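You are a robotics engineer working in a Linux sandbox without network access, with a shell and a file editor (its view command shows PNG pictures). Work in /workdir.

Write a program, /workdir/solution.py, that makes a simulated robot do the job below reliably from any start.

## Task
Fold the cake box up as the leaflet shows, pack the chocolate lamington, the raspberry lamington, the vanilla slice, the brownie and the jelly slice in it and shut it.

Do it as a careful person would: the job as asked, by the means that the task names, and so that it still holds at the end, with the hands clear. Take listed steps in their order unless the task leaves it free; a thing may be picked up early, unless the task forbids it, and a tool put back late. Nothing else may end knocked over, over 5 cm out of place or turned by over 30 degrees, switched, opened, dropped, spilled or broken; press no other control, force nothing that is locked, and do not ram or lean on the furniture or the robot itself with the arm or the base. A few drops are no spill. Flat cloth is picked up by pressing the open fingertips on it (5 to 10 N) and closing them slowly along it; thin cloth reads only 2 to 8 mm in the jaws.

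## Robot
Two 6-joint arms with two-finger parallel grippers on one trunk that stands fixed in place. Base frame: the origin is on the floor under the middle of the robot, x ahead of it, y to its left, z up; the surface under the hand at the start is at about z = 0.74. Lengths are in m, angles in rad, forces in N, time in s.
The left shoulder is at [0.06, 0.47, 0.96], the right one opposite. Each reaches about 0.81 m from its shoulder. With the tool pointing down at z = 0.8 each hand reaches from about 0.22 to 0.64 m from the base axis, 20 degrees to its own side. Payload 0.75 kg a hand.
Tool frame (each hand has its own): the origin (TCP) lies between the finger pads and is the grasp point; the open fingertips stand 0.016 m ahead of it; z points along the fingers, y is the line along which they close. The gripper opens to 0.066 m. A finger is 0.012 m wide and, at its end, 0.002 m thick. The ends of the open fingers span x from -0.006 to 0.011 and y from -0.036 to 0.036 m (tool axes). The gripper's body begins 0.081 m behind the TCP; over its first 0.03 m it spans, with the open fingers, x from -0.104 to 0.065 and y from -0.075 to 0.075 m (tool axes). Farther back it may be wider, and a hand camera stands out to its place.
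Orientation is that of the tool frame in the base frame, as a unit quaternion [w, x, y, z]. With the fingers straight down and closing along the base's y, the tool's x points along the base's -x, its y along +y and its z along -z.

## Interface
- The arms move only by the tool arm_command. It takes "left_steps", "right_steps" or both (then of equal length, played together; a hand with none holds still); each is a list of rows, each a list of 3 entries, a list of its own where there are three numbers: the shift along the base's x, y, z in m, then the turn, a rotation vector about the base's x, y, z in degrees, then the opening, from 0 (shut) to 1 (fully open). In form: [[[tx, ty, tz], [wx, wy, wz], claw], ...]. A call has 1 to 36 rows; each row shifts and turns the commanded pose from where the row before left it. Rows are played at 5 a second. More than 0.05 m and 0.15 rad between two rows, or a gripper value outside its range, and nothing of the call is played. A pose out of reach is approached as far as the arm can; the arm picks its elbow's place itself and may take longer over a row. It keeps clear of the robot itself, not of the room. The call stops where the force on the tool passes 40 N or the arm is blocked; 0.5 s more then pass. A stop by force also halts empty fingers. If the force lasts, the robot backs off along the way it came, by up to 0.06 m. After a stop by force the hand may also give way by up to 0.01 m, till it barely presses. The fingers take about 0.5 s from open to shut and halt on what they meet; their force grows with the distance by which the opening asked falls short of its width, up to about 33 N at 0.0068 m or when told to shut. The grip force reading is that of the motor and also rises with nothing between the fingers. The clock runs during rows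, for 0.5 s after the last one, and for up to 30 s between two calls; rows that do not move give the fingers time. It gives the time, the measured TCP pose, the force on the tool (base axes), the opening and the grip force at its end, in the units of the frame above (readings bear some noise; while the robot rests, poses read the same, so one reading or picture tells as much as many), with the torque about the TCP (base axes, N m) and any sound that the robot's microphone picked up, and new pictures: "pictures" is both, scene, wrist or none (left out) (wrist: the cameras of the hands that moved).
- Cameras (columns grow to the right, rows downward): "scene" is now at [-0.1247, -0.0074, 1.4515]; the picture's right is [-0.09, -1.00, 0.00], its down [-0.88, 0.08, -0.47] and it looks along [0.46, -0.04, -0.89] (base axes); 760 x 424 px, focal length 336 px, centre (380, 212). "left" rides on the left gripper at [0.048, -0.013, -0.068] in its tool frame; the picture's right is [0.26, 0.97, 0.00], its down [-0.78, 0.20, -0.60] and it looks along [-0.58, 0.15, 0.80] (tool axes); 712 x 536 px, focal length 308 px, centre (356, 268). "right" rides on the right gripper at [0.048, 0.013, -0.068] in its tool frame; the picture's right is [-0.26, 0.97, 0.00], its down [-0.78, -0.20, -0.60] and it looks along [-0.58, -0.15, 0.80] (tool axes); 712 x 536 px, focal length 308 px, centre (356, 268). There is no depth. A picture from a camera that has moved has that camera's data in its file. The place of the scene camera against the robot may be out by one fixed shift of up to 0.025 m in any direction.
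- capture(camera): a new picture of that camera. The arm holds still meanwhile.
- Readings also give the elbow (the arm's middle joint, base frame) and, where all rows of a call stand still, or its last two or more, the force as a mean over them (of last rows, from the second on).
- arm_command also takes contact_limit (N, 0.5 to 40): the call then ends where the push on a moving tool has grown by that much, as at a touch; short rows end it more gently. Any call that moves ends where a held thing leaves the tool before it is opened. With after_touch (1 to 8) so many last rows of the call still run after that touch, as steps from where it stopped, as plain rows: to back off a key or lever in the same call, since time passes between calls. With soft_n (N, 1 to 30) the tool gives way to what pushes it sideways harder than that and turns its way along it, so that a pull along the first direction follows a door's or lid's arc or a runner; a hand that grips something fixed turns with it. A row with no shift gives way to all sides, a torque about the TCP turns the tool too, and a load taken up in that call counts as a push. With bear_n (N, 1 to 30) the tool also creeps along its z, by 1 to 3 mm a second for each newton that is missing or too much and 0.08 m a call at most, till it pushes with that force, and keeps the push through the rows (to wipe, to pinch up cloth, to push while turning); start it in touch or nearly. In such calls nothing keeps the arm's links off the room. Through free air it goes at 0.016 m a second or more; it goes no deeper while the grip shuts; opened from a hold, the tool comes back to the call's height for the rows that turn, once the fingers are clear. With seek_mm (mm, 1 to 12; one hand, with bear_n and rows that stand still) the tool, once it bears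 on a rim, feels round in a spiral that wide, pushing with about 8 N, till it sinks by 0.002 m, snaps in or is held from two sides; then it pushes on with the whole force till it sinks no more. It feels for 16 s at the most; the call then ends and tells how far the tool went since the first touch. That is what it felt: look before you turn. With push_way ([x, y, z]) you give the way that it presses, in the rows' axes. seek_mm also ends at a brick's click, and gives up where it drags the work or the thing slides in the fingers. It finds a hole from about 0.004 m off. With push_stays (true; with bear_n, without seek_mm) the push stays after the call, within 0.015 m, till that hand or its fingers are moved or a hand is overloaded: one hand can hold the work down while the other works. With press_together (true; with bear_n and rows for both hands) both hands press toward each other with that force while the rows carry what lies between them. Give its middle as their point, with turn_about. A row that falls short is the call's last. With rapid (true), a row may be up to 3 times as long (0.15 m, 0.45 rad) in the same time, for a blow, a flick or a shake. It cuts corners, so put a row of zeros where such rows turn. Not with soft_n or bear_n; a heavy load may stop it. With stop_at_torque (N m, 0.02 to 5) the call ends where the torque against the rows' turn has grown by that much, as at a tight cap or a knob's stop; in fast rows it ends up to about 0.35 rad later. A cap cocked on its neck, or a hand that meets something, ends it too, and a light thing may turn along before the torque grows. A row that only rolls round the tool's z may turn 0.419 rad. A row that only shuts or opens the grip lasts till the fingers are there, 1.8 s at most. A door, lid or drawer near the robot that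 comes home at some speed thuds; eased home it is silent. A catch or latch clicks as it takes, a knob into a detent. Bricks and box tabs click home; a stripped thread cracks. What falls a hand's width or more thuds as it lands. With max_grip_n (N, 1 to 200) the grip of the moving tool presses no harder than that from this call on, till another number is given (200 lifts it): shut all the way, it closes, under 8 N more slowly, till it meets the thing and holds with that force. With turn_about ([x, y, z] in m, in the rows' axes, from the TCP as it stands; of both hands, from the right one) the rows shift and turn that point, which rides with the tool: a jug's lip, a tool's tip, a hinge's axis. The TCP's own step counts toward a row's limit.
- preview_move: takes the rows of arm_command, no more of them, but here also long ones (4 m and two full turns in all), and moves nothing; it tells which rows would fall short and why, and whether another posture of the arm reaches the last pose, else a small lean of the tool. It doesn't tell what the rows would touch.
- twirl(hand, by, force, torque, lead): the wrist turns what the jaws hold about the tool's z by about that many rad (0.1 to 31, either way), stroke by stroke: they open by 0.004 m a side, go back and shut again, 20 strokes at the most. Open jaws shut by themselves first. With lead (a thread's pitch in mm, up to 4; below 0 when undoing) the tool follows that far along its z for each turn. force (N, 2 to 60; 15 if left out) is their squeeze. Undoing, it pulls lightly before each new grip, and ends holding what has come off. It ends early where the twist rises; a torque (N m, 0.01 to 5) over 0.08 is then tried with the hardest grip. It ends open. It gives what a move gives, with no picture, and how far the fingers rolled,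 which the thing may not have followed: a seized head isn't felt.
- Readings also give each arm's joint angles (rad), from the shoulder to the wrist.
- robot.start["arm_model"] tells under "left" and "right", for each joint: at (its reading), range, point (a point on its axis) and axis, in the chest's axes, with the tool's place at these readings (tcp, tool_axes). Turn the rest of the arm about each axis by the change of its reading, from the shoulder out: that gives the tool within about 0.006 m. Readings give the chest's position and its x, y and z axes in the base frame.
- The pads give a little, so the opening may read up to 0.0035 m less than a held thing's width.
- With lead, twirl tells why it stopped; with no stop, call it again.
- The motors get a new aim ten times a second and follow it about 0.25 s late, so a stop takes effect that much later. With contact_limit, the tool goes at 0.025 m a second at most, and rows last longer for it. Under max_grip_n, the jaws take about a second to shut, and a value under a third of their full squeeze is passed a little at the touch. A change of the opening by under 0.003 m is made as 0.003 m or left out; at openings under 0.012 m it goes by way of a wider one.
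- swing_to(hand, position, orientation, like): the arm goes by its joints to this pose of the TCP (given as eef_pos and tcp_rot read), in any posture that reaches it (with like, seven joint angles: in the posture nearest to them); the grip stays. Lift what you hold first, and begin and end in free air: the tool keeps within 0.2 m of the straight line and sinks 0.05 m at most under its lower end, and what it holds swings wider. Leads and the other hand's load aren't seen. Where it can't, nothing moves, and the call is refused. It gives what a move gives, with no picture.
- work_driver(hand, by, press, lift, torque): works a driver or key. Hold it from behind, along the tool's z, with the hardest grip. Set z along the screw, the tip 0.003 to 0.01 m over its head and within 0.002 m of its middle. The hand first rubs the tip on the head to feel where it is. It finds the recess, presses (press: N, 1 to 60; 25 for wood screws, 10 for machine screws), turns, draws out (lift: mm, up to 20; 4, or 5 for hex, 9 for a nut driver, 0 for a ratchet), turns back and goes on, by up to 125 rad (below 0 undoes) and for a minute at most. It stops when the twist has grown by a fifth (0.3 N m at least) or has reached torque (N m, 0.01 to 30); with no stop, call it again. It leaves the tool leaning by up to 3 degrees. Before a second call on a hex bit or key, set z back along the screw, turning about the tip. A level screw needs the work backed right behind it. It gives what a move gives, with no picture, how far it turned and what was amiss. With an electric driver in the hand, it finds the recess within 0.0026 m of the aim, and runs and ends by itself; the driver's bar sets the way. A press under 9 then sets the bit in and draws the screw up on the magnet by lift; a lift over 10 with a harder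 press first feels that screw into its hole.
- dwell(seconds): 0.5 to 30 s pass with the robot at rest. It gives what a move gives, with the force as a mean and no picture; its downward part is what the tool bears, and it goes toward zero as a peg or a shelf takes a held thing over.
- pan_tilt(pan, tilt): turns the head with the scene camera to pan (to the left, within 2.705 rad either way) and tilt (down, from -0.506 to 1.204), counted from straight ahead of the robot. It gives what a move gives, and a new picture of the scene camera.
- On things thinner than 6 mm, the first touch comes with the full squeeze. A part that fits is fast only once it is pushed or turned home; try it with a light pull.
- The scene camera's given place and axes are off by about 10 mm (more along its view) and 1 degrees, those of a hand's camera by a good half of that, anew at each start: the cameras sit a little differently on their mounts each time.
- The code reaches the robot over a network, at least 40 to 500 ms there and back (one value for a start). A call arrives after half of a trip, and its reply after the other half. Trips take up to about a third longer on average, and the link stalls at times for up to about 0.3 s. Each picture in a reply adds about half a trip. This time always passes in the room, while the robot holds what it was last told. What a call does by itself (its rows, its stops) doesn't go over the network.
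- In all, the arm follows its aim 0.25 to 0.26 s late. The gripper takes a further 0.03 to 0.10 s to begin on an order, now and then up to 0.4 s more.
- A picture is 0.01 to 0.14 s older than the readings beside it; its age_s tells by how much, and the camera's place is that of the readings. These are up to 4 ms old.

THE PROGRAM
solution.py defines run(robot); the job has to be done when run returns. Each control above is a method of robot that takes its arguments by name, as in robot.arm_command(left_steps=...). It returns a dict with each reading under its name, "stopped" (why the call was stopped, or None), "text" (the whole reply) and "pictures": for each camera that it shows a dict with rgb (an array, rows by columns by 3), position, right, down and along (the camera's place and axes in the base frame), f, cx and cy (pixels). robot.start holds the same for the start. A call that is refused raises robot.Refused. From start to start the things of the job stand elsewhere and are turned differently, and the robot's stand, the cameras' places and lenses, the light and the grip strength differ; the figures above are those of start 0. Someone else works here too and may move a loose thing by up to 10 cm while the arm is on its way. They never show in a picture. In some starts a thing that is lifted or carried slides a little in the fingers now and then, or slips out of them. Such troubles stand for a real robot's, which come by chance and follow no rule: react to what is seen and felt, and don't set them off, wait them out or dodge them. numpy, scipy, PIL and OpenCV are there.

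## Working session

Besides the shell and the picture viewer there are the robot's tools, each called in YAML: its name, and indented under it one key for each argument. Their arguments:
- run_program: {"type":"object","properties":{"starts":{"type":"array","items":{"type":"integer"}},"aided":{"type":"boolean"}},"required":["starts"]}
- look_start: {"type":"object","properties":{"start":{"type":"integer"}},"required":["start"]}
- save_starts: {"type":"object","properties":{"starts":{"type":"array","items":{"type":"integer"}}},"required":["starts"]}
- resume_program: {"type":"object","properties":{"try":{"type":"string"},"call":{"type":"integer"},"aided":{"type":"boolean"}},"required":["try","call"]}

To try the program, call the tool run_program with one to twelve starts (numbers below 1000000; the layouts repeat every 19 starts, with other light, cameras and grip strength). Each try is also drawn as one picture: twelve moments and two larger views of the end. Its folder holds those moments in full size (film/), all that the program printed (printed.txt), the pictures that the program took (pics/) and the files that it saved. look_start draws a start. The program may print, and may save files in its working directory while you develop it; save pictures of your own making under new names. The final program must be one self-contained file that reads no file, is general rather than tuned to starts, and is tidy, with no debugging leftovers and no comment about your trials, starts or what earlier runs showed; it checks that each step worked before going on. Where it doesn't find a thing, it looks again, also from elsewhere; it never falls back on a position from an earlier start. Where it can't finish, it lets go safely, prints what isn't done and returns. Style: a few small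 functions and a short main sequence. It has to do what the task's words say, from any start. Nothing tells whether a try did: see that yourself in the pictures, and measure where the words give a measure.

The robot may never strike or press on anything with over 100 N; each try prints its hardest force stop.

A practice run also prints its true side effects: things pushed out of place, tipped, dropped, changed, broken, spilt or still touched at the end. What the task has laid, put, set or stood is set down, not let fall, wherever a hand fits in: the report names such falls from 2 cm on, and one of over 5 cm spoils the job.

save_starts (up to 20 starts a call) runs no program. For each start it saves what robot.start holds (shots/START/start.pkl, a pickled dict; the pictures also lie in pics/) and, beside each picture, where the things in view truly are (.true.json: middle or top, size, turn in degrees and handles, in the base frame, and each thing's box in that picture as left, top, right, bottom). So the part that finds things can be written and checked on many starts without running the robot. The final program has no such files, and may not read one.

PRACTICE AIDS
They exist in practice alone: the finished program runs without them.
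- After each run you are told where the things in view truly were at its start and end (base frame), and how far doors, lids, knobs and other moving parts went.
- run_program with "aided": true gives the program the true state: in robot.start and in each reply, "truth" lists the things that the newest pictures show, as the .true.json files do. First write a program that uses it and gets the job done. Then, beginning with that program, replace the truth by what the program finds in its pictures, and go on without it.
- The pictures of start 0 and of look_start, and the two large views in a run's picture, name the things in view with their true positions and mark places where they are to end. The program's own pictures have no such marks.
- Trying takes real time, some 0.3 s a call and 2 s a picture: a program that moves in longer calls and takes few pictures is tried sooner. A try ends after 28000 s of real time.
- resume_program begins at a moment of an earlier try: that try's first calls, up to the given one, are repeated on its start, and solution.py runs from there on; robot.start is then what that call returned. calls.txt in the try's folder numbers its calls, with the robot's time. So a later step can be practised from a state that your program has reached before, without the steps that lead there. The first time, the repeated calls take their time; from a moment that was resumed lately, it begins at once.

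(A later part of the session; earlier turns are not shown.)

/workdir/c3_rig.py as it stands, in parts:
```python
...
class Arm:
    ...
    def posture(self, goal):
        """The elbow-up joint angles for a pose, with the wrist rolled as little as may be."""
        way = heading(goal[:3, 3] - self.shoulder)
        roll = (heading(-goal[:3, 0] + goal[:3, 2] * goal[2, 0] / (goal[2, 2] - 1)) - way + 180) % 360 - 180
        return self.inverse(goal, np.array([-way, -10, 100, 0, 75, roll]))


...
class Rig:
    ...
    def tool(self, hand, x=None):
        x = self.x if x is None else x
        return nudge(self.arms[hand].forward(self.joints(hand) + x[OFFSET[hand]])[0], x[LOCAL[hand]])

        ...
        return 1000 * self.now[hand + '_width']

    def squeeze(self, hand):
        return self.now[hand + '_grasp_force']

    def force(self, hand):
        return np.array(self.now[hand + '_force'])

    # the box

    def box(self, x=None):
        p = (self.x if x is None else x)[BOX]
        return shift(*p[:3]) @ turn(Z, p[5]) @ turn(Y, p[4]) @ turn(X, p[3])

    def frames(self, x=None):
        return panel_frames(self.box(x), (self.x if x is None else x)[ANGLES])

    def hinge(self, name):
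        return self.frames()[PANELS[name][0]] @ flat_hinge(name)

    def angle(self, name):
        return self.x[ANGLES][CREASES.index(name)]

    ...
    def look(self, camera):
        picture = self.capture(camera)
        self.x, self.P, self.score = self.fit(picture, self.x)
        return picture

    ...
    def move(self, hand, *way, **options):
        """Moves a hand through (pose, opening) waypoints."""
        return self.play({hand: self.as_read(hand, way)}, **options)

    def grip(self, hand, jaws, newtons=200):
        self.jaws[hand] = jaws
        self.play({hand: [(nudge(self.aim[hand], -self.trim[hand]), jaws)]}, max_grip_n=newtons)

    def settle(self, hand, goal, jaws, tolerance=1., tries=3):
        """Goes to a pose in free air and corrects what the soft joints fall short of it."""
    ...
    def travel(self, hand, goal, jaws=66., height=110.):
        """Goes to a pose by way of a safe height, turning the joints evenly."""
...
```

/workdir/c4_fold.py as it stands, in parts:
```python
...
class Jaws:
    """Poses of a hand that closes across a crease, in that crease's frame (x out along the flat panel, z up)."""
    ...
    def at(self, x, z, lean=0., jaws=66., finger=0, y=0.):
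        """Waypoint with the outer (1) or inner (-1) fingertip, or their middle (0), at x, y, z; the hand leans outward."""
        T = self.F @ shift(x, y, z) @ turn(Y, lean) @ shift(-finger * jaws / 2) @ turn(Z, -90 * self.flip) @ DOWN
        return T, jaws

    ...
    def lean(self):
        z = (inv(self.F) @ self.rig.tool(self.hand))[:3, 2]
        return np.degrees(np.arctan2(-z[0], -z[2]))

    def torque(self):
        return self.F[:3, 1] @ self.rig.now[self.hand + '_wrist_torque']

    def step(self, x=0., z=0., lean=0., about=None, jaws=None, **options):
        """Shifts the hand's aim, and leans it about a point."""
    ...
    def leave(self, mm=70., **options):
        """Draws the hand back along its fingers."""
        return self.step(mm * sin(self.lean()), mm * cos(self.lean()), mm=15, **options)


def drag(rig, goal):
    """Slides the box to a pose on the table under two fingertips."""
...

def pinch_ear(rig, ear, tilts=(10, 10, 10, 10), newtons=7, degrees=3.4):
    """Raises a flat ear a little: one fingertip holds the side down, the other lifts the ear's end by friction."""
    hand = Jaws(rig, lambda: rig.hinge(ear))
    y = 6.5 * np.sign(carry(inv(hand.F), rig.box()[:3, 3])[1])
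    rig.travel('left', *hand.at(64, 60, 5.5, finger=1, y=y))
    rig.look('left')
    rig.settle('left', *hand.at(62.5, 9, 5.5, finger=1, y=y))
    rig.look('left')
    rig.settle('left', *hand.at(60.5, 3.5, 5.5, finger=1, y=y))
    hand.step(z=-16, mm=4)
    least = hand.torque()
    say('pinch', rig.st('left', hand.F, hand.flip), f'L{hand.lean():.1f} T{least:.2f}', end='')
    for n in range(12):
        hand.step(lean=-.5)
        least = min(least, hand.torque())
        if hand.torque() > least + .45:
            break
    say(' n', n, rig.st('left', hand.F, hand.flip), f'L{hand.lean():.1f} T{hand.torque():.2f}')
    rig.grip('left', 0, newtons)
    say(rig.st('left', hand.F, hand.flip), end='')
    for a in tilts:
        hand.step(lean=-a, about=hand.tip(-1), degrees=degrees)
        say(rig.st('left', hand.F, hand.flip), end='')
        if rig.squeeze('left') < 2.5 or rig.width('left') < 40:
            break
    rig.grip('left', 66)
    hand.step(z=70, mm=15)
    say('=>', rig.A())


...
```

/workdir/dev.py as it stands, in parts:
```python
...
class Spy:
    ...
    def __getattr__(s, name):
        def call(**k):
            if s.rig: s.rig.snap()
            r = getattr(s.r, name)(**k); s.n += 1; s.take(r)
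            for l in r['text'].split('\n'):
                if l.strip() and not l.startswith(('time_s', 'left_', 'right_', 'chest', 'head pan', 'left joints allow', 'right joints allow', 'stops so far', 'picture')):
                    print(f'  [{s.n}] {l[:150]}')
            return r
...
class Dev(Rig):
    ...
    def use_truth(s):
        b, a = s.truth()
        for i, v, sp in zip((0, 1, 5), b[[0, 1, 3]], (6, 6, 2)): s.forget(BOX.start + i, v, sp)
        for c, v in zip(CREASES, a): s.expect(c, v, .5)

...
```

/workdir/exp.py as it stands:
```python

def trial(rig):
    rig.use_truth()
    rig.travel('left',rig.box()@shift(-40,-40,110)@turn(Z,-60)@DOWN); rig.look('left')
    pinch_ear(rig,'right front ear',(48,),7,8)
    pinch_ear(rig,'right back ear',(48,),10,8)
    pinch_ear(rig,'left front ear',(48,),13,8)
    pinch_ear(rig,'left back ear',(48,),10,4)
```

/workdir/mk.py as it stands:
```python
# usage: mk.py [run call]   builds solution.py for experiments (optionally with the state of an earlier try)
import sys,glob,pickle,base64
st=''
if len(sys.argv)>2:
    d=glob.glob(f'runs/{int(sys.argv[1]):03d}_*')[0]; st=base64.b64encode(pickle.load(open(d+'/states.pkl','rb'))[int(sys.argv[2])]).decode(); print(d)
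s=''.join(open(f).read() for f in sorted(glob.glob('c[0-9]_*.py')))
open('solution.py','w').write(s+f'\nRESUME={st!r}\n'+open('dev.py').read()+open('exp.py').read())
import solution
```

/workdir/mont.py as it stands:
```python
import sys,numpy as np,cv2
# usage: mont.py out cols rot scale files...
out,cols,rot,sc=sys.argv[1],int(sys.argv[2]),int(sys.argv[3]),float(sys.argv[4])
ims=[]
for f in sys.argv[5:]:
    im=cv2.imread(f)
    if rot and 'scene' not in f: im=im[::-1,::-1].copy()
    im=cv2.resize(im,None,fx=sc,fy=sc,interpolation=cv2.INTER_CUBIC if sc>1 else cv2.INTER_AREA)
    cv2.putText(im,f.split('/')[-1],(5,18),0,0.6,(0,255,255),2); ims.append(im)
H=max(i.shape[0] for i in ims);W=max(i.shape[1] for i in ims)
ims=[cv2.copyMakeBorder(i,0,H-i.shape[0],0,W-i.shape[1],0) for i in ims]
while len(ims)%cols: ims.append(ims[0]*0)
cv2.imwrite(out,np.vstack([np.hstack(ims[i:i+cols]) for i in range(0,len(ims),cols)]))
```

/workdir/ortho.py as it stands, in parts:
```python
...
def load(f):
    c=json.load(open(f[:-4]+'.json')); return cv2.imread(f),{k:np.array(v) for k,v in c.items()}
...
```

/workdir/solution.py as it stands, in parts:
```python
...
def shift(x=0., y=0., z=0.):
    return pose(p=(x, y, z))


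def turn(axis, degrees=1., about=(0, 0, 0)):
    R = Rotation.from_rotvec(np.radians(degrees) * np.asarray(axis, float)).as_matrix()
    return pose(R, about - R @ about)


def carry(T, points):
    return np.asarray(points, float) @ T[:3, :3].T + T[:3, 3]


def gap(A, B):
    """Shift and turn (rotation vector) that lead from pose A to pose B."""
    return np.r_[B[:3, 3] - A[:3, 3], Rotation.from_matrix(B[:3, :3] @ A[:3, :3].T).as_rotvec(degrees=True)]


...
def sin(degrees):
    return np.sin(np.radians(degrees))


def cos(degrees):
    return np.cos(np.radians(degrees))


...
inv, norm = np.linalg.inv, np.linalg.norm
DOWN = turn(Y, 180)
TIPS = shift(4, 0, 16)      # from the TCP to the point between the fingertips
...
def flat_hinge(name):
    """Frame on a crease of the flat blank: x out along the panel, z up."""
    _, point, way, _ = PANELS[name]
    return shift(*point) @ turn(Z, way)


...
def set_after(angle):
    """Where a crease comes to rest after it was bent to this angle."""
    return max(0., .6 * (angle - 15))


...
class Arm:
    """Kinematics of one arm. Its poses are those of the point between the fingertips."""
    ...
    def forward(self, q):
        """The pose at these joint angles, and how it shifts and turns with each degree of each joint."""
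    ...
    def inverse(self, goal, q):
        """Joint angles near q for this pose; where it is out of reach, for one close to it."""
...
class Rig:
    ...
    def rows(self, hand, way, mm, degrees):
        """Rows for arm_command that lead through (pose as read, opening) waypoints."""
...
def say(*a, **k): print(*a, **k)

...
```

run_program:
  starts: [10,8]
  aided: true

```text
start 10: the program ran to its end; ended at 149 s after 102 calls; force stops 0; side effects: none; picture: runs/031_start10/film.png
truly, at the start (base frame, m): cake box middle [0.409, 0.338, 0.741], turned 4.0 degrees; chocolate lamington middle [0.464, -0.157, 0.764], turned 58.0 degrees; cake box inside top [0.409, 0.34, 0.743], turned 4.0 degrees; raspberry lamington middle [0.505, -0.091, 0.764], turned 58.0 degrees; vanilla slice middle [0.392, -0.112, 0.763], turned 58.0 degrees; brownie middle [0.432, -0.047, 0.762], turned 58.0 degrees; jelly slice middle [0.327, -0.046, 0.763], turned 58.0 degrees; cake box front wall middle [0.418, 0.215, 0.741], turned to -0.0 degrees (shut 90.0, open 0.0); cake box wall top middle [0.42, 0.185, 0.741], turned to -0.0 degrees (shut 90.0, open 0.0); cake box left front ear middle [0.3, 0.207, 0.741], turned to -0.0 degrees (shut 90.0, open 0.0); cake box inner wall middle [0.423, 0.156, 0.741], turned to -0.0 degrees (shut 90.0, open 0.0); cake box left side middle [0.291, 0.329, 0.741], turned to 0.0 degrees (shut 90.0, open 0.0); cake box right front ear middle [0.536, 0.225, 0.741], turned to -0.0 degrees (shut 90.0, open 0.0); cake box right side middle [0.526, 0.347, 0.741], turned to 0.0 degrees (shut 90.0, open 0.0); cake board middle [0.412, -0.08, 0.745], turned 58.0 degrees; cake box back wall middle [0.399, 0.461, 0.741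], turned to -0.0 degrees (shut 90.0, open 0.0)
truly, at the end (base frame, m): cake box middle [0.325, 0.249, 0.742], turned 1.0 degrees; chocolate lamington middle [0.464, -0.157, 0.764], turned 58.0 degrees; cake box inside top [0.325, 0.251, 0.744], turned 1.0 degrees; raspberry lamington middle [0.505, -0.091, 0.764], turned 58.0 degrees; vanilla slice middle [0.392, -0.113, 0.763], turned 58.0 degrees; brownie middle [0.432, -0.047, 0.762], turned 58.0 degrees; jelly slice middle [0.327, -0.046, 0.763], turned 58.0 degrees; cake box left back ear middle [0.204, 0.369, 0.742], turned to 0.9 degrees (shut 90.0, open 0.0); cake box left side middle [0.207, 0.246, 0.742], turned to 0.0 degrees (shut 90.0, open 0.0); cake box back wall middle [0.322, 0.372, 0.742], turned to 0.3 degrees (shut 90.0, open 0.0); cake box left lid wing middle [0.211, 0.491, 0.742], turned to 0.4 degrees (shut 90.0, open 0.0); cake box lid middle [0.319, 0.49, 0.741], turned to 0.2 degrees (shut 90.0, open 0.0); cake box left front ear middle [0.21, 0.124, 0.743], turned to -0.1 degrees (shut 90.0, open 0.0); cake box right back ear middle [0.44, 0.373, 0.752], turned to 20.5 degrees (shut 90.0, open 0.0); cake box front wall middle [0.328, 0.126, 0.745], turned to 3.1 degrees (shut 90.0, open 0.0); cake box right side middle [0.443, 0.252, 0.742], turned to -0.2 degrees (shut 90.0, open 0.0)
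truly, parts that move: cake box front wall turns from 90 (shut) to 0 (open) degrees: -0 at the start, -0 to 4.7 on the way, 3.1 at the end; cake box wall top turns from 90 (shut) to 0 (open) degrees: -0 at the start, -0 to 1.7 on the way, 1.7 at the end; cake box left front ear turns from 90 (shut) to 0 (open) degrees: -0 at the start, -2.1 to -0 on the way, -0.1 at the end; cake box inner wall turns from 90 (shut) to 0 (open) degrees: -0 at the start, -0 to 1.1 on the way, 1.1 at the end; cake box left side turns from 90 (shut) to 0 (open) degrees: 0 at the start, 0 to 1 on the way, 0 at the end; cake box right front ear turns from 90 (shut) to 0 (open) degrees: -0 at the start, -0 to 8.4 on the way, 8.3 at the end; cake box right side turns from 90 (shut) to 0 (open) degrees: 0 at the start, -2.8 to 0 on the way, -0.2 at the end; cake box back wall turns from 90 (shut) to 0 (open) degrees: -0 at the start, -1 to 0.8 on the way, 0.3 at the end
  [2] taken
  [4] taken
  [9] taken
pinch  [13](59,-8,-1 w65 g0 F-9,-13,18 b-2,2,-1 y-0 ) L5.6 T-0.42 n 6  [20](60,-6,-2 w66 g0 F0,-1,16 b-2,2,0 y-0 ) L2.2 T0.74
 [21](59,-4,-2 w64 g7 F-1,-2,15 b-2,1,0 y1 ) [22](32,-3,34 w43 g0 F1,1,3 b-2,-0,0 y1 RFE=8)=> RFE=8
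  [26] taken
  [31] taken
pinch  [35](61,6,-2 w66 g0 F2,14,25 b-1,3,0 y-0 RFE=8) L5.3 T-0.77 n 6  [42](62,5,-2 w66 g0 F2,13,21 b-1,3,0 y-0 RFE=8) L2.6 T0.76
 [43](60,1,-1 w64 g9 F2,7,21 b0,3,0 y-0 RFE=8) [44](41,0,44 w56 g8 F1,6,15 b0,3,0 y-1 RFE=8 RBE=49)=> RS=-3 RFE=8 RBE=21
  [48] taken
  [53] taken
  [58] left hand out of reach, approached as far as the arm can: row 5 (row 5: the arm would meet the robot's body; short by 0.003 m and 0.0 rad)
pinch  [58](66,11,4 w66 g0 F0,1,2 b1,2,2 y-1 RFE=8 RBE=21 FW=2 WT=2) L4.0 T0.18 n 11  [70](66,8,3 w66 g0 F7,2,1 b-0,2,2 y-1 RFE=8 RBE=21 FW=4 WT=2) L-1.3 T0.27
 [71](32,8,2 w0 g10 F3,1,-0 b-1,-2,1 y-0 RFE=8 LFE=-2 RBE=21 FW=3 WT=2)  [72] left hand out of reach, approached as far as the arm can: row 3 (row 3: the arm would meet the robot's body; short by 0.001 m and 0.052 rad)
 [72](35,7,3 w0 g10 F6,2,1 b-1,-2,2 y-0 RFE=8 LFE=-2 RBE=21 FW=3 WT=2)=> RFE=8 RBE=21 FW=3 WT=2
  [76] taken
  [81] taken
  [82] left hand out of reach, approached as far as the arm can: row 1 (row 1: the arm would meet the robot's body; short by 0.005 m and 0.0 rad)
  [83] left hand out of reach, approached as far as the arm can: row 1 (row 1: the arm would meet the robot's body; short by 0.008 m and 0.035 rad)
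  [84] left hand out of reach, approached as far as the arm can: row 1 (row 1: the arm would meet the robot's body; short by 0.008 m and 0.017 rad)
  [85] left hand out of reach, approached as far as the arm can: row 1 (row 1: the arm would meet the robot's body; short by 0.008 m and 0.017 rad)
  [86] left hand out of reach, approached as far as the arm can: row 2 (row 2: the arm would meet the robot's body; short by 0.003 m and 0.0 rad)
pinch  [86](60,-6,7 w66 g0 F0,2,2 b1,23,0 y-1 RFE=8 RBE=20 FW=3 WT=2) L5.6 T-0.07 n 11  [98](60,-5,10 w66 g0 F1,2,2 b1,23,0 y-1 RFE=8 RBE=20 FW=3 WT=2) L-0.2 T-0.09
 [99](27,-6,10 w1 g0 F-0,0,3 b1,23,0 y-1 RFE=8 RBE=20 FW=3 WT=2)  [100] left hand out of reach, approached as far as the arm can: row 3 (row 3: the arm would meet the robot's body; short by 0.002 m and 0.07 rad)
 [100](29,-5,9 w1 g0 F3,2,1 b1,23,0 y-1 RFE=8 RBE=20 FW=3 WT=2)=> RFE=8 RBE=20 FW=3 WT=2

start 8: the program ran to its end; ended at 126 s after 96 calls; force stops 2, the hardest at 62 N; side effects: slice box left back ear is still touched; picture: runs/031_start8/film.png
truly, at the start (base frame, m): cake box middle [0.381, 0.265, 0.741], turned -4.0 degrees; chocolate lamington middle [0.304, -0.041, 0.764], turned -103.0 degrees; cake box inside top [0.381, 0.266, 0.743], turned -4.0 degrees; raspberry lamington middle [0.286, -0.116, 0.764], turned -103.0 degrees; vanilla slice middle [0.387, -0.06, 0.763], turned -103.0 degrees; brownie middle [0.369, -0.135, 0.762], turned -103.0 degrees; jelly slice middle [0.469, -0.104, 0.763], turned -103.0 degrees; cake box wall top middle [0.369, 0.112, 0.741], turned to -0.0 degrees (shut 90.0, open 0.0); cake box front wall middle [0.371, 0.142, 0.741], turned to -0.0 degrees (shut 90.0, open 0.0); cake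 box inner wall middle [0.367, 0.082, 0.741], turned to -0.0 degrees (shut 90.0, open 0.0); cake box left front ear middle [0.253, 0.151, 0.741], turned to -0.0 degrees (shut 90.0, open 0.0); cake board middle [0.378, -0.097, 0.745], turned -103.0 degrees; cake box right front ear middle [0.489, 0.133, 0.741], turned to -0.0 degrees (shut 90.0, open 0.0); cake box left side middle [0.263, 0.274, 0.741], turned to 0.0 degrees (shut 90.0, open 0.0); cake box right side middle [0.498, 0.255, 0.741], turned to 0.0 degrees (shut 90.0, open 0.0); cake box back wall middle [0.39, 0.387, 0.741], turned to -0.0 degrees (shut 90.0, open 0.0)
truly, at the end (base frame, m): cake box middle [0.38, 0.258, 0.794], turned -3.0 degrees; chocolate lamington middle [0.304, -0.041, 0.764], turned -103.0 degrees; cake box inside top [0.38, 0.26, 0.795], turned -3.0 degrees; raspberry lamington middle [0.286, -0.116, 0.764], turned -103.0 degrees; vanilla slice middle [0.387, -0.06, 0.763], turned -103.0 degrees; brownie middle [0.369, -0.135, 0.762], turned -103.0 degrees; jelly slice middle [0.469, -0.104, 0.763], turned -103.0 degrees; cake box left back ear middle [0.269, 0.387, 0.796], turned to -3.7 degrees (shut 90.0, open 0.0); cake box back wall middle [0.387, 0.381, 0.793], turned to -2.4 degrees (shut 90.0, open 0.0); cake box left lid wing middle [0.286, 0.508, 0.791], turned to 0.1 degrees (shut 90.0, open 0.0); cake box left side middle [0.262, 0.265, 0.798], turned to -2.8 degrees (shut 90.0, open 0.0); cake box lid middle [0.394, 0.498, 0.786], turned to -1.2 degrees (shut 90.0, open 0.0); cake box right back ear middle [0.505, 0.371, 0.798], turned to 20.9 degrees (shut 90.0, open 0.0); cake box right lid wing middle [0.502, 0.496, 0.78], turned to 0.3 degrees (shut 90.0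, open 0.0); cake box lid flap middle [0.4, 0.611, 0.778], turned to 0.0 degrees (shut 90.0, open 0.0); cake box left front ear middle [0.255, 0.143, 0.802], turned to 5.5 degrees (shut 90.0, open 0.0)
truly, parts that move: cake box wall top turns from 90 (shut) to 0 (open) degrees: -0 at the start, -0 to -0 on the way, 0 at the end; cake box front wall turns from 90 (shut) to 0 (open) degrees: -0 at the start, -0 to 0.3 on the way, 0.3 at the end; cake box inner wall turns from 90 (shut) to 0 (open) degrees: -0 at the start, -0 to -0 on the way, 0 at the end; cake box left front ear turns from 90 (shut) to 0 (open) degrees: -0 at the start, -0 to 5.6 on the way, 5.5 at the end; cake box right front ear turns from 90 (shut) to 0 (open) degrees: -0 at the start, -0 to 10.5 on the way, 7.1 at the end; cake box left side turns from 90 (shut) to 0 (open) degrees: 0 at the start, -2.8 to 0.2 on the way, -2.8 at the end; cake box right side turns from 90 (shut) to 0 (open) degrees: 0 at the start, 0 to 0 on the way, -0 at the end; cake box back wall turns from 90 (shut) to 0 (open) degrees: -0 at the start, -2.4 to -0 on the way, -2.4 at the end
  [2] taken
  [4] taken
  [9] taken
pinch  [14](59,-6,-2 w64 g0 F-10,-13,16 b-1,-1,0 y0 ) L5.8 T-0.39 n 6  [21](61,-4,-1 w66 g0 F1,1,14 b-1,-1,0 y0 ) L2.3 T0.65
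 [22](60,-3,-1 w64 g7 F-4,-6,12 b-1,-2,0 y0 ) [23](33,-3,33 w38 g0 F0,1,2 b-0,-2,0 y0 RFE=10)=> RFE=7
  [27] taken
  [32] taken
pinch  [35](61,5,-1 w66 g0 F3,11,24 b0,-2,0 y0 RFE=7) L5.4 T-0.81 n 7  [43](61,5,-1 w66 g0 F3,14,22 b0,-2,0 y0 RFE=7) L2.0 T0.38
 [44](58,2,-0 w63 g8 F1,7,18 b1,1,0 y0 RFE=7) [45](40,0,46 w56 g7 F2,5,14 b1,1,0 y-1 RFE=7 RBE=49)=> RFE=7 RBE=21
  [49] taken
  [54] taken
pinch  [59](59,4,-3 w64 g0 F-10,-8,26 b-1,-1,0 y-1 RFE=7 RBE=21) L5.8 T-0.47 n 7  [67](61,6,-3 w66 g0 F-5,-4,26 b-1,-1,0 y0 RFE=7 RBE=21) L2.2 T1.17
 [68](60,7,-2 w63 g12 F-6,-5,26 b-0,-1,0 y0 RFE=7 RBE=21) [69](24,7,21 w12 g0 F1,0,2 b2,-7,0 y0 RFE=7 LFE=6 RBE=21)=> RFE=7 LFE=6 RBE=21
  [73] taken
  [78] taken
  [80] stopped in row 4 (left hand): the force on the tool passed its limit at 62 N (the readings are from after the stop); the commanded pose is now the mea
pinch  [80](61,-7,-0 w66 g0 F1,2,6 b-2,3,0 y1 RFE=7 LFE=6 RBE=21) L5.2 T-0.16 n 11  [92](63,-4,3 w66 g0 F1,4,2 b-2,3,0 y1 RFE=7 LFE=6 RBE=21) L-0.8 T0.05
 [93](30,-5,2 w0 g21 F-0,2,1 b-2,3,0 y1 RFE=7 LFE=6 RBE=21) [94](31,-6,3 w0 g21 F-1,4,9 b-1,2,0 y1 RFE=7 LFE=6 RBE=21)  [95] stopped in row 1 (left hand): the force on the tool passed its limit at 54 N (the readings are from after the stop); the commanded pose is now the mea
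=> LS=-3 RFE=7 LFE=6 RBE=21 LBE=-4 BW=-2
```

```bash
cd /workdir
python3 mont.py a.png 2 1 0.9 runs/031_start10/see_031*.jpg runs/031_start10/see_048*.jpg; grep -n "" runs/031_start10/calls.txt | sed -n 43,49p | cut -c1-220; ls runs/031_start10/film
```

```text
43:43 65.0 s arm_command
44:44 67.9 s arm_command
45:45 69.1 s arm_command
46:46 71.0 s arm_command
47:47 74.9 s arm_command
48:48 75.2 s capture
49:49 78.5 s arm_command
00_0s.png
01_13s.png
02_23s.png
03_43s.png
04_54s.png
05_65s.png
06_78s.png
07_90s.png
08_100s.png
09_121s.png
10_135s.png
11_149s.png
```

View /workdir/runs/031_start10/film.png

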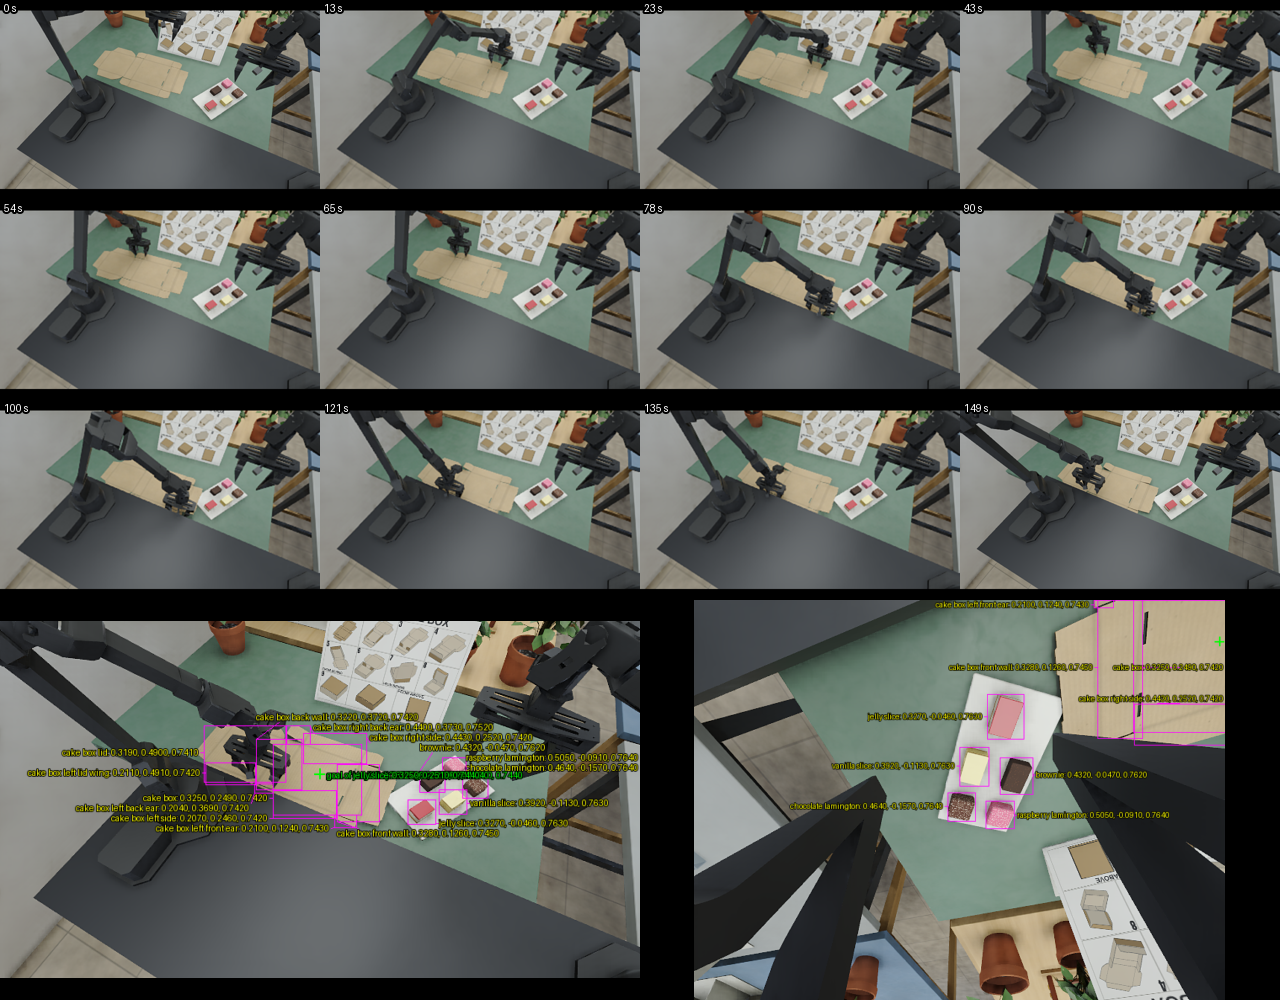

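```bash
cd /workdir; cat > t2.py <<'E'
import pickle,glob,numpy as np
from solution import *
D=[]
for d in ['runs/030_start10','runs/031_start10','runs/031_start8']:
    S=pickle.load(open(d+'/states.pkl','rb')); rows=[]
    for n in sorted(S):
        s=pickle.loads(S[n]); now=s['now']; arm=Arm(now,'left'); q=np.degrees(now['left_joint angles'])[Arm.JOINTS]
        if now.get('stopped'): continue
        T,J=arm.forward(q); qa=arm.inverse(s['state']['aim']['left'],q)
        F=np.array(now['left_force']); M=np.array(now['left_wrist_torque'])
        tcp=(T@inv(TIPS))[:3,3]; Mt=M+np.cross((tcp-T[:3,3])/1000,F)
        tau=np.degrees(J[:3].T)/1000@F+J[3:].T@Mt
        rows.append(np.r_[qa-q,tau])
    R=np.array(rows)
    for j in range(6):
        A=np.c_[R[:,j],np.ones(len(R))]; k=np.linalg.lstsq(A,-R[:,6+j],rcond=None)[0]
        print(d[5:],j,'k Nm/rad %.0f off %.2f resid %.2f'%(np.degrees(k[0]),k[1],np.std(A@k+R[:,6+j])),'dq range %.2f %.2f'%(R[:,j].min(),R[:,j].max()), 'free %.2f'%np.std(R[np.abs(R[:,7])<3.5,j]))
print(arm.range)
E
python3 t2.py
```

```text
030_start10 0 k Nm/rad 24 off -0.04 resid 0.41 dq range -0.27 1.96 free 0.29
030_start10 1 k Nm/rad 179 off 0.00 resid 2.20 dq range -1.17 1.82 free 0.65
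030_start10 2 k Nm/rad 39 off 1.27 resid 1.69 dq range -1.64 0.37 free 0.68
030_start10 3 k Nm/rad 3 off 0.05 resid 0.23 dq range -3.14 0.60 free 0.79
030_start10 4 k Nm/rad -2 off -0.37 resid 0.67 dq range -1.50 1.85 free 0.83
030_start10 5 k Nm/rad 2 off 0.01 resid 0.10 dq range -0.35 3.09 free 0.90
031_start10 0 k Nm/rad 15 off -0.01 resid 0.26 dq range -0.53 1.33 free 0.35
031_start10 1 k Nm/rad 106 off 0.71 resid 2.45 dq range -1.28 2.57 free 0.87
031_start10 2 k Nm/rad 38 off 0.71 resid 1.42 dq range -2.45 0.75 free 0.65
031_start10 3 k Nm/rad 3 off -0.00 resid 0.20 dq range -1.50 1.00 free 0.53
031_start10 4 k Nm/rad 31 off -0.49 resid 1.11 dq range -1.70 1.45 free 0.69
031_start10 5 k Nm/rad 6 off -0.03 resid 0.12 dq range -1.49 3.26 free 0.87
031_start8 0 k Nm/rad 25 off -0.09 resid 0.31 dq range -0.56 0.74 free 0.21
031_start8 1 k Nm/rad 162 off -0.85 resid 2.38 dq range -1.30 2.66 free 0.74
031_start8 2 k Nm/rad 16 off 0.27 resid 1.36 dq range -2.41 0.48 free 0.61
031_start8 3 k Nm/rad 4 off 0.05 resid 0.18 dq range -2.04 0.98 free 0.56
031_start8 4 k Nm/rad 42 off -0.69 resid 1.07 dq range -1.66 1.55 free 0.70
031_start8 5 k Nm/rad 7 off -0.08 resid 0.14 dq range -1.31 2.30 free 0.61
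[[-175.  175.]
 [-104.   70.]
 [   2.  178.]
 [-175.  175.]
 [-105.  126.]
 [-175.  175.]]
```

```bash
cd /workdir; cat > t2.py <<'E'
import pickle,glob,numpy as np
from solution import *
np.set_printoptions(precision=2)
for d,ns in [('runs/030_start10',(7,8,20,21,28)),('runs/031_start10',(12,13,20,34,35,42)),('runs/031_start8',(13,14,21,34,35,43,58,59,67))]:
    S=pickle.load(open(d+'/states.pkl','rb')); rows=[]
    for n in ns:
        s=pickle.loads(S[n]); now=s['now']; arm=Arm(now,'left'); q=np.degrees(now['left_joint angles'])[Arm.JOINTS]
        T,J=arm.forward(q); qa=arm.inverse(s['state']['aim']['left'],q)
        F=np.array(now['left_force']); M=np.array(now['left_wrist_torque'])
        tcp=(T@inv(TIPS))[:3,3]; Mt=M+np.cross((tcp-T[:3,3])/1000,F)
        tau=np.degrees(J[:3].T)/1000@F+J[3:].T@Mt
        print(d[5:],n,'dq',qa-q,'tau',-tau,'F',F,'d',gap(T,s['state']['aim']['left'])[:3].round(1))
E
python3 t2.py
```

```text
030_start10 7 dq [ 0.24  1.   -1.27 -0.36  0.54  0.35] tau [-0.24  0.13 -1.16 -0.08 -0.63  0.01] F [-3.8  0.8  2. ] d [ 3.7 -2.2 -2.5]
030_start10 8 dq [ 0.24  1.82 -1.18 -0.38 -0.32  0.67] tau [ 0.04  4.5  -1.41 -0.26 -2.15  0.07] F [-9.7  4.  17.6] d [ 3.  -2.  -8.3]
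030_start10 20 dq [ 0.19  0.44 -1.11  0.04  0.57  0.1 ] tau [-0.23 -0.54 -1.94 -0.14 -1.23  0.03] F [-6.   3.6  1.3] d [ 1.7 -3.4  1. ]
030_start10 21 dq [ 0.19  1.8  -1.16 -0.04 -0.05  1.  ] tau [-0.12  8.21  2.69 -0.12 -1.24  0.23] F [-3.8  2.7 18.1] d [ -0.3  -1.8 -11.1]
030_start10 28 dq [-0.05  1.53 -0.97  0.6  -0.03  0.15] tau [ 0.13  8.03  3.77  0.58 -0.64  0.03] F [ 0.9 -0.3 16.7] d [-0.6 -1.5 -9.6]
031_start10 12 dq [ 0.04  0.83 -1.61  0.01  1.18 -0.09] tau [ 0.52  0.53 -0.69  0.11 -0.75 -0.02] F [-3.5  2.9  2.3] d [ 1.7 -1.2 -0.2]
031_start10 13 dq [-0.02  1.96 -1.5  -0.04 -0.33  1.21] tau [ 0.24  6.37 -0.75 -0.16 -3.5   0.22] F [-14.1   8.2  18.1] d [  2.5  -1.2 -11.6]
031_start10 20 dq [ 0.02  1.48 -1.07  0.17 -0.25  0.34] tau [-0.33  7.75  3.22  0.33 -0.98 -0.11] F [-1.1 -0.4 16.1] d [ 1.2 -1.6 -9. ]
031_start10 34 dq [ 0.25  0.76 -0.88 -0.56 -0.27  0.37] tau [ 0.03 -0.13 -1.62  0.1  -1.09  0.01] F [-5.   0.1  2.1] d [ 4.4 -0.2 -2.7]
031_start10 35 dq [ 0.37  2.07 -0.84 -0.34 -1.55 -0.92] tau [ 0.52  7.9  -0.75  0.39 -3.38 -0.32] F [-14.2   0.5  25.1] d [  3.7  -1.4 -13.3]
031_start10 42 dq [ 0.7   2.02 -1.05 -1.5  -0.79 -0.39] tau [ 0.45  6.83 -0.79 -0.32 -2.8   0.11] F [-13.4   1.2  21.3] d [  2.6  -1.2 -12.1]
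031_start8 13 dq [ 0.15  1.12 -2.1  -0.46  1.    0.53] tau [ 0.29 -1.41 -3.03 -0.05 -2.07  0.  ] F [-8.2  7.1  1.1] d [ 3.5 -2.5 -0.6]
031_start8 14 dq [ 0.15  1.98 -1.76 -0.4  -0.2   1.71] tau [ 0.36  5.23 -1.14 -0.05 -3.42  0.24] F [-12.5  11.1  15.6] d [  2.6  -2.4 -10.8]
031_start8 21 dq [ 0.02  1.63 -1.37 -0.11  0.19  0.02] tau [-0.03  6.98  3.32  0.29 -0.52 -0.11] F [ 0.7 -0.9 13.6] d [ 1.  -0.6 -9.1]
031_start8 34 dq [ 0.3   0.84 -0.72 -0.69 -0.4   0.52] tau [-0.13  0.56 -0.24 -0.03 -0.45 -0.01] F [-1.5  0.   2.2] d [ 3.2 -0.9 -4. ]
031_start8 35 dq [ 0.42  2.26 -0.81 -0.58 -1.43 -0.9 ] tau [ 0.83  8.14  0.34  0.45 -2.71 -0.31] F [-10.7   3.4  24.1] d [  1.9  -1.5 -15.1]
031_start8 43 dq [ 0.69  2.08 -0.84 -1.58 -1.11  0.06] tau [ 0.67  7.08 -0.79 -0.22 -2.87 -0.13] F [-13.5   3.9  21.9] d [  1.8  -1.3 -13.5]
031_start8 58 dq [-0.07  1.22 -1.19  0.15  0.16  0.14] tau [-0.15 -0.6  -1.78 -0.04 -0.81  0.06] F [-2.7  3.8  0.5] d [ 2.1 -3.4 -4.3]
031_start8 59 dq [-0.07  2.66 -1.28 -0.04 -1.12  1.04] tau [-0.43  7.39 -0.86 -0.26 -2.79  0.19] F [-7.6 10.5 26.1] d [  2.2  -3.2 -14.1]
031_start8 67 dq [-0.16  2.13 -0.56  0.29 -1.66 -0.11] tau [-0.13  7.48  0.85  0.25 -2.59 -0.  ] F [-3.6  4.9 26.3] d [  1.4  -1.8 -12.5]
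```

```bash
cd /workdir; python3 - <<'E'
s=open('c4_fold.py').read()
i=s.index('def pinch_ear')
s=s[:i]+'''def inward(rig, hand):
    """Which way along a crease the middle of the box lies."""
    return np.sign(carry(inv(hand.F), rig.box()[:3, 3])[1])


def pinch_ear(rig, ear):
    """Raises a flat ear a little: one fingertip holds the side down, the other lifts the ear's end by friction."""
    hand = Jaws(rig, lambda: rig.hinge(ear))
    y = 4 * inward(rig, hand)
    rig.travel('left', *hand.at(64, 50, 5.5, finger=1, y=y))
    rig.look('left')
    rig.settle('left', *hand.at(62, 9, 5.5, finger=1, y=y))
    rig.look('left')
    rig.settle('left', *hand.at(60.5, 3.5, 5.5, finger=1, y=y))
    depth = 4 + 18 * rig.give('left')
    hand.step(z=-depth, mm=4)
    least = hand.torque()
    say('pinch', rig.st('left', hand.F, hand.flip), f'L{hand.lean():.1f} T{least:.2f}', end='')
    for n in range(12):
        hand.step(lean=-(1.5 if n == 0 else .5))
        least = min(least, hand.torque())
        if hand.torque() > least + .45:
            break
    say(' n', n, rig.st('left', hand.F, hand.flip), f'L{hand.lean():.1f} T{hand.torque():.2f}')
    rig.grip('left', 0, 8)
    say(rig.st('left', hand.F, hand.flip), end='')
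    hand.step(lean=-34, about=hand.tip(-1), degrees=6)
    say(rig.st('left', hand.F, hand.flip), end='')
    rig.grip('left', 66)
    hand.step(z=depth + 50, lean=30, degrees=6)
    say('=>', rig.A())


def stroke(rig, ear, tilt=45):
    """Bends a slightly raised ear further, about a fingertip that holds the side down."""
    hand = Jaws(rig, lambda: rig.hinge(ear))
    y = 4 * inward(rig, hand)
    rig.travel('left', *hand.at(-4, 40, 2, finger=-1, y=y), height=50)
    rig.look('left')
    rig.settle('left', *hand.at(-4, 6, 2, finger=-1, y=y))
    depth = 4 + 15 * rig.give('left')
    hand.step(z=-depth, mm=4)
    say('stroke', rig.st('left', hand.F, hand.flip), end='')
    rig.grip('left', 0, 8)
    say(rig.st('left', hand.F, hand.flip), end='')
    hand.step(lean=-tilt, about=hand.tip(-1), degrees=6)
    say(rig.st('left', hand.F, hand.flip), end='')
    hand.step(lean=tilt * .6, about=hand.tip(-1), degrees=6)
    rig.grip('left', 66)
    hand.step(z=depth + 50, lean=tilt * .4, degrees=6)
    say('=>', rig.A())


def fold(rig, name, length, start, end, lean=12., y=0., hold=0., deepest=30.):
    """Catches a raised panel's edge on the outer finger, draws the panel into the jaws and bends it over."""
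    hand = Jaws(rig, lambda: rig.hinge(name))
    depth = min(deepest, (length * sin(start) - .5) / cos(lean))

    def holding(angle, lean, jaws=None, out=0., back=0.):
        up, across, normal = (np.array([sin(a), cos(a)]) for a in (lean, lean + 90, -angle))
        tip = length * np.array([cos(angle), sin(angle)]) - 1.5 * normal + (back - depth) * up + (out - .095 * depth) * across
        width = (1.5 - tip @ normal) / sin(angle + lean)
        return hand.at(*tip, lean, jaws or width, 1, y)[0], jaws or 0

    def arc(a, b):
        return [holding(*(np.array(a) + u * np.subtract(b, a))) for u in np.linspace(0, 1, int(abs(b[0] - a[0]) // 7) + 2)[1:]]

    jaws = min(66, depth / np.tan(np.radians(start + lean)) + 26)
    rig.travel('left', *holding(start, lean, jaws, 8, depth + 25), height=50)
    rig.look('left')
    rig.settle('left', *holding(start, lean, jaws, 5, 3))
    rig.settle('left', *holding(start, lean, jaws, 0, 0), tries=1)
    say(f'fold d{depth:.0f}', rig.st('left', hand.F, hand.flip), end='')
    rig.move('left', holding(start, lean, jaws - 20), holding(start, lean), mm=3)
    say(rig.st('left', hand.F, hand.flip), end='')
    upright = (max(start + 1, 85 - lean), lean)
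    rig.move('left', *arc((start, lean), upright), degrees=6)
    say(rig.st('left', hand.F, hand.flip), end='')
    over, rest = (end, 87 - end), max(start, set_after(end - 10), 50)
    rig.move('left', *arc(upright, over), degrees=6)
    say(rig.st('left', hand.F, hand.flip), end='')
    if hold:
        rig.now.update(rig.robot.dwell(seconds=hold))
        rest += 10
    rest = min(rest, 87)
    rig.move('left', *arc(over, (rest, 87 - rest)), degrees=7)
    say(rig.st('left', hand.F, hand.flip), end='')
    rig.grip('left', 36)
    hand.leave(depth + 30)
    say('=>', rig.A())
'''
open('c4_fold.py','w').write(s)
s=open('c3_rig.py').read()
s=s.replace("""    # the box
""","""    def give(self, hand):
        \"\"\"About how many mm the arm yields to each newton that it presses down with.\"\"\"
        return norm((self.tool(hand)[:3, 3] - self.arms[hand].shoulder)[:2]) ** 2 / 4e5

    # the box
""")
open('c3_rig.py','w').write(s)
E
cat > t3.py <<'E'
import pickle,numpy as np
from solution import *
st=pickle.load(open('shots/10/start.pkl','rb')); arm=Arm(st,'left')
def chk(box,name,y,leans=(25,12,-20,-40,-55)):
    F=box@shift(z=1.5)@flat_hinge(name); flip=np.sign(F[:3,1]@(-1,1,0)); q=None; o=''
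    for l in leans:
        a=max(10,87-l) if l<20 else 10
        T=F@shift(30*cos(a),y,30*sin(a))@turn(Y,l)@turn(Z,-90*flip)@DOWN
        q=arm.posture(T) if q is None else arm.inverse(T,q)
        e=norm(gap(arm.forward(q)[0],T)[:3]); o+=f' {l}:{q[[2,3,4,5]].round().astype(int)}'+('!%.0f'%e if e>1 else '')
    print(box[:2,3],name,y,o)
for b in((350,300),(350,220),(410,300),(410,220)):
    for name,y in(('right side',-130),('right side',130),('right side',0),('left side',130),('left side',-130),('left side',0),('right lid wing',0),('left lid wing',0),('lid flap',0)):
        if ('right' in name)==(b[0]<400) or name=='lid flap': chk(shift(*b),name,y)
E
python3 mk.py; python3 t3.py
```

```text
[350. 300.] right side -130  25:[ 40  13  96 -60] 12:[ 69   7  73 -58] -20:[102 -26  34 -25] -40:[114 -78  32  32] -55:[ 118 -102   46   61]
[350. 300.] right side 130  25:[ 79   2  79 -86] 12:[ 99   1  60 -85] -20:[131 -14  12 -68] -40:[146  16 -27 -96] -55:[152  13 -59 -89]
[350. 300.] right side 0  25:[ 69   8  83 -74] 12:[ 90   5  64 -71] -20:[122 -29  21 -34] -40:[ 135 -116   26   60] -55:[ 140 -132   50   83]
[350. 300.] right lid wing 0  25:[ 78  -4  79 -98] 12:[ 99  -3  60 -99] -20:[ 131   23   14 -127] -40:[145 -30 -27 -79] -55:[151 -24 -57 -91]
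[350. 300.] lid flap 0  25:[106  21  59 -58] 12:[117  13  48 -46] -20:[131 -38  32  17] -40:[133 -66  45  57] -55:[131 -73  58  72]
[350. 220.] right side -130  25:[ 11  16 102 -50]!4 12:[ 45   8  84 -50] -20:[ 84 -23  44 -23] -40:[ 96 -63  39  19] -55:[100 -87  48  46]
[350. 220.] right side 130  25:[ 74   6  81 -78] 12:[ 95   4  62 -76] -20:[127 -27  17 -43] -40:[ 139 -125   23   61]!2 -55:[ 146 -145   53   88]
[350. 220.] right side 0  25:[ 55  11  89 -66] 12:[ 79   6  69 -63] -20:[111 -27  29 -27] -40:[123 -91  29  42] -55:[ 127 -113   46   70]
[350. 220.] right lid wing 0  25:[ 81   0  78 -90] 12:[101   0  60 -90] -20:[133   1  11 -91] -40:[148  -1 -27 -90] -55:[154  -1 -62 -90]
[350. 220.] lid flap 0  25:[119  27  51 -55] 12:[126  16  42 -38] -20:[133 -36  36  30] -40:[131 -54  50  59] -55:[126 -58  63  71]
[410. 300.] left side 130  25:[124 -52  29  22] 12:[116 -18  35 -20] -20:[ 93  14  66 -56] -40:[ 75  22  89 -61] -55:[ 58  28 106 -61]
[410. 300.] left side -130  25:[163  22 -21 -94] 12:[150 -11  13 -67] -20:[122   3  56 -85] -40:[104   4  79 -86] -55:[ 90   4  95 -86]
[410. 300.] left side 0  25:[148 -91  19  50] 12:[138 -21  22 -31] -20:[113  10  59 -70] -40:[ 95  14  82 -74] -55:[ 81  17  99 -75]
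[410. 300.] left lid wing 0  25:[160 -42 -19 -78] 12:[ 147   16   15 -127] -20:[ 119   -6   57 -100] -40:[101  -7  80 -97] -55:[ 87  -8  97 -97]
[410. 300.] lid flap 0  25:[ 94  22  64 -51] 12:[105  13  53 -40] -20:[118 -33  38  13] -40:[119 -60  48  47] -55:[117 -69  61  62]
[410. 220.] left side 130  25:[106 -41  38  13] 12:[ 99 -15  44 -17] -20:[ 75  15  73 -48] -40:[ 53  26  97 -51] -55:[ 22  37 119 -44]
[410. 220.] left side -130  25:[ 155   64  -18 -113] 12:[ 144  160  -18 -220] -20:[ 118  188  -57 -255] -40:[ 100  191  -80 -259] -55:[  86  192  -97 -260]
[410. 220.] left side 0  25:[134 -63  25  30] 12:[126 -19  29 -23] -20:[102  13  63 -61] -40:[ 84  20  86 -66] -55:[ 69  24 103 -67]
[410. 220.] left lid wing 0  25:[164  -1 -21 -90] 12:[150   1  13 -91] -20:[122   0  56 -90] -40:[103   0  79 -90] -55:[ 90   0  96 -90]
[410. 220.] lid flap 0  25:[106  26  55 -48] 12:[114  15  47 -32] -20:[120 -31  41  24] -40:[118 -51  54  51] -55:[113 -58  67  62]
```

```bash
cd /workdir; cat >> c4_fold.py <<'E'


def fold_by_ear(rig, side, ear, end=110, lean=15.):
    """Bends a flat side up by the outer edge of its raised ear."""
    e = rig.angle(ear)
    y = (93 + 35 * cos(e)) * np.sign((inv(rig.hinge(side)) @ rig.hinge(ear))[1, 3])
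    fold(rig, side, 51.5, rig.angle(side) + np.degrees(np.arcsin(35 * sin(e) / 51.5)), end, lean, y)
E
sed -i "s/if l.strip() and not l.startswith((/if l.strip() and not l.startswith(('taken', /" dev.py
cat > exp.py <<'E'

def trial(rig):
    rig.use_truth()
    rig.travel('left',rig.box()@shift(-40,-40,110)@turn(Z,-60)@DOWN); rig.look('left')
    drag(rig,shift(345,295))
    pinch_ear(rig,'right front ear')
    stroke(rig,'right front ear'); rig.look('left')
    fold_by_ear(rig,'right side','right front ear'); rig.look('left')
    fold(rig,'right side',53,rig.angle('right side'),140,hold=20); rig.look('left')
    drag(rig,shift(415,295))
    pinch_ear(rig,'left front ear'); rig.look('left')
    fold_by_ear(rig,'left side','left front ear',lean=22); rig.look('left')
E
python3 mk.py
```

```text
(no output)
```

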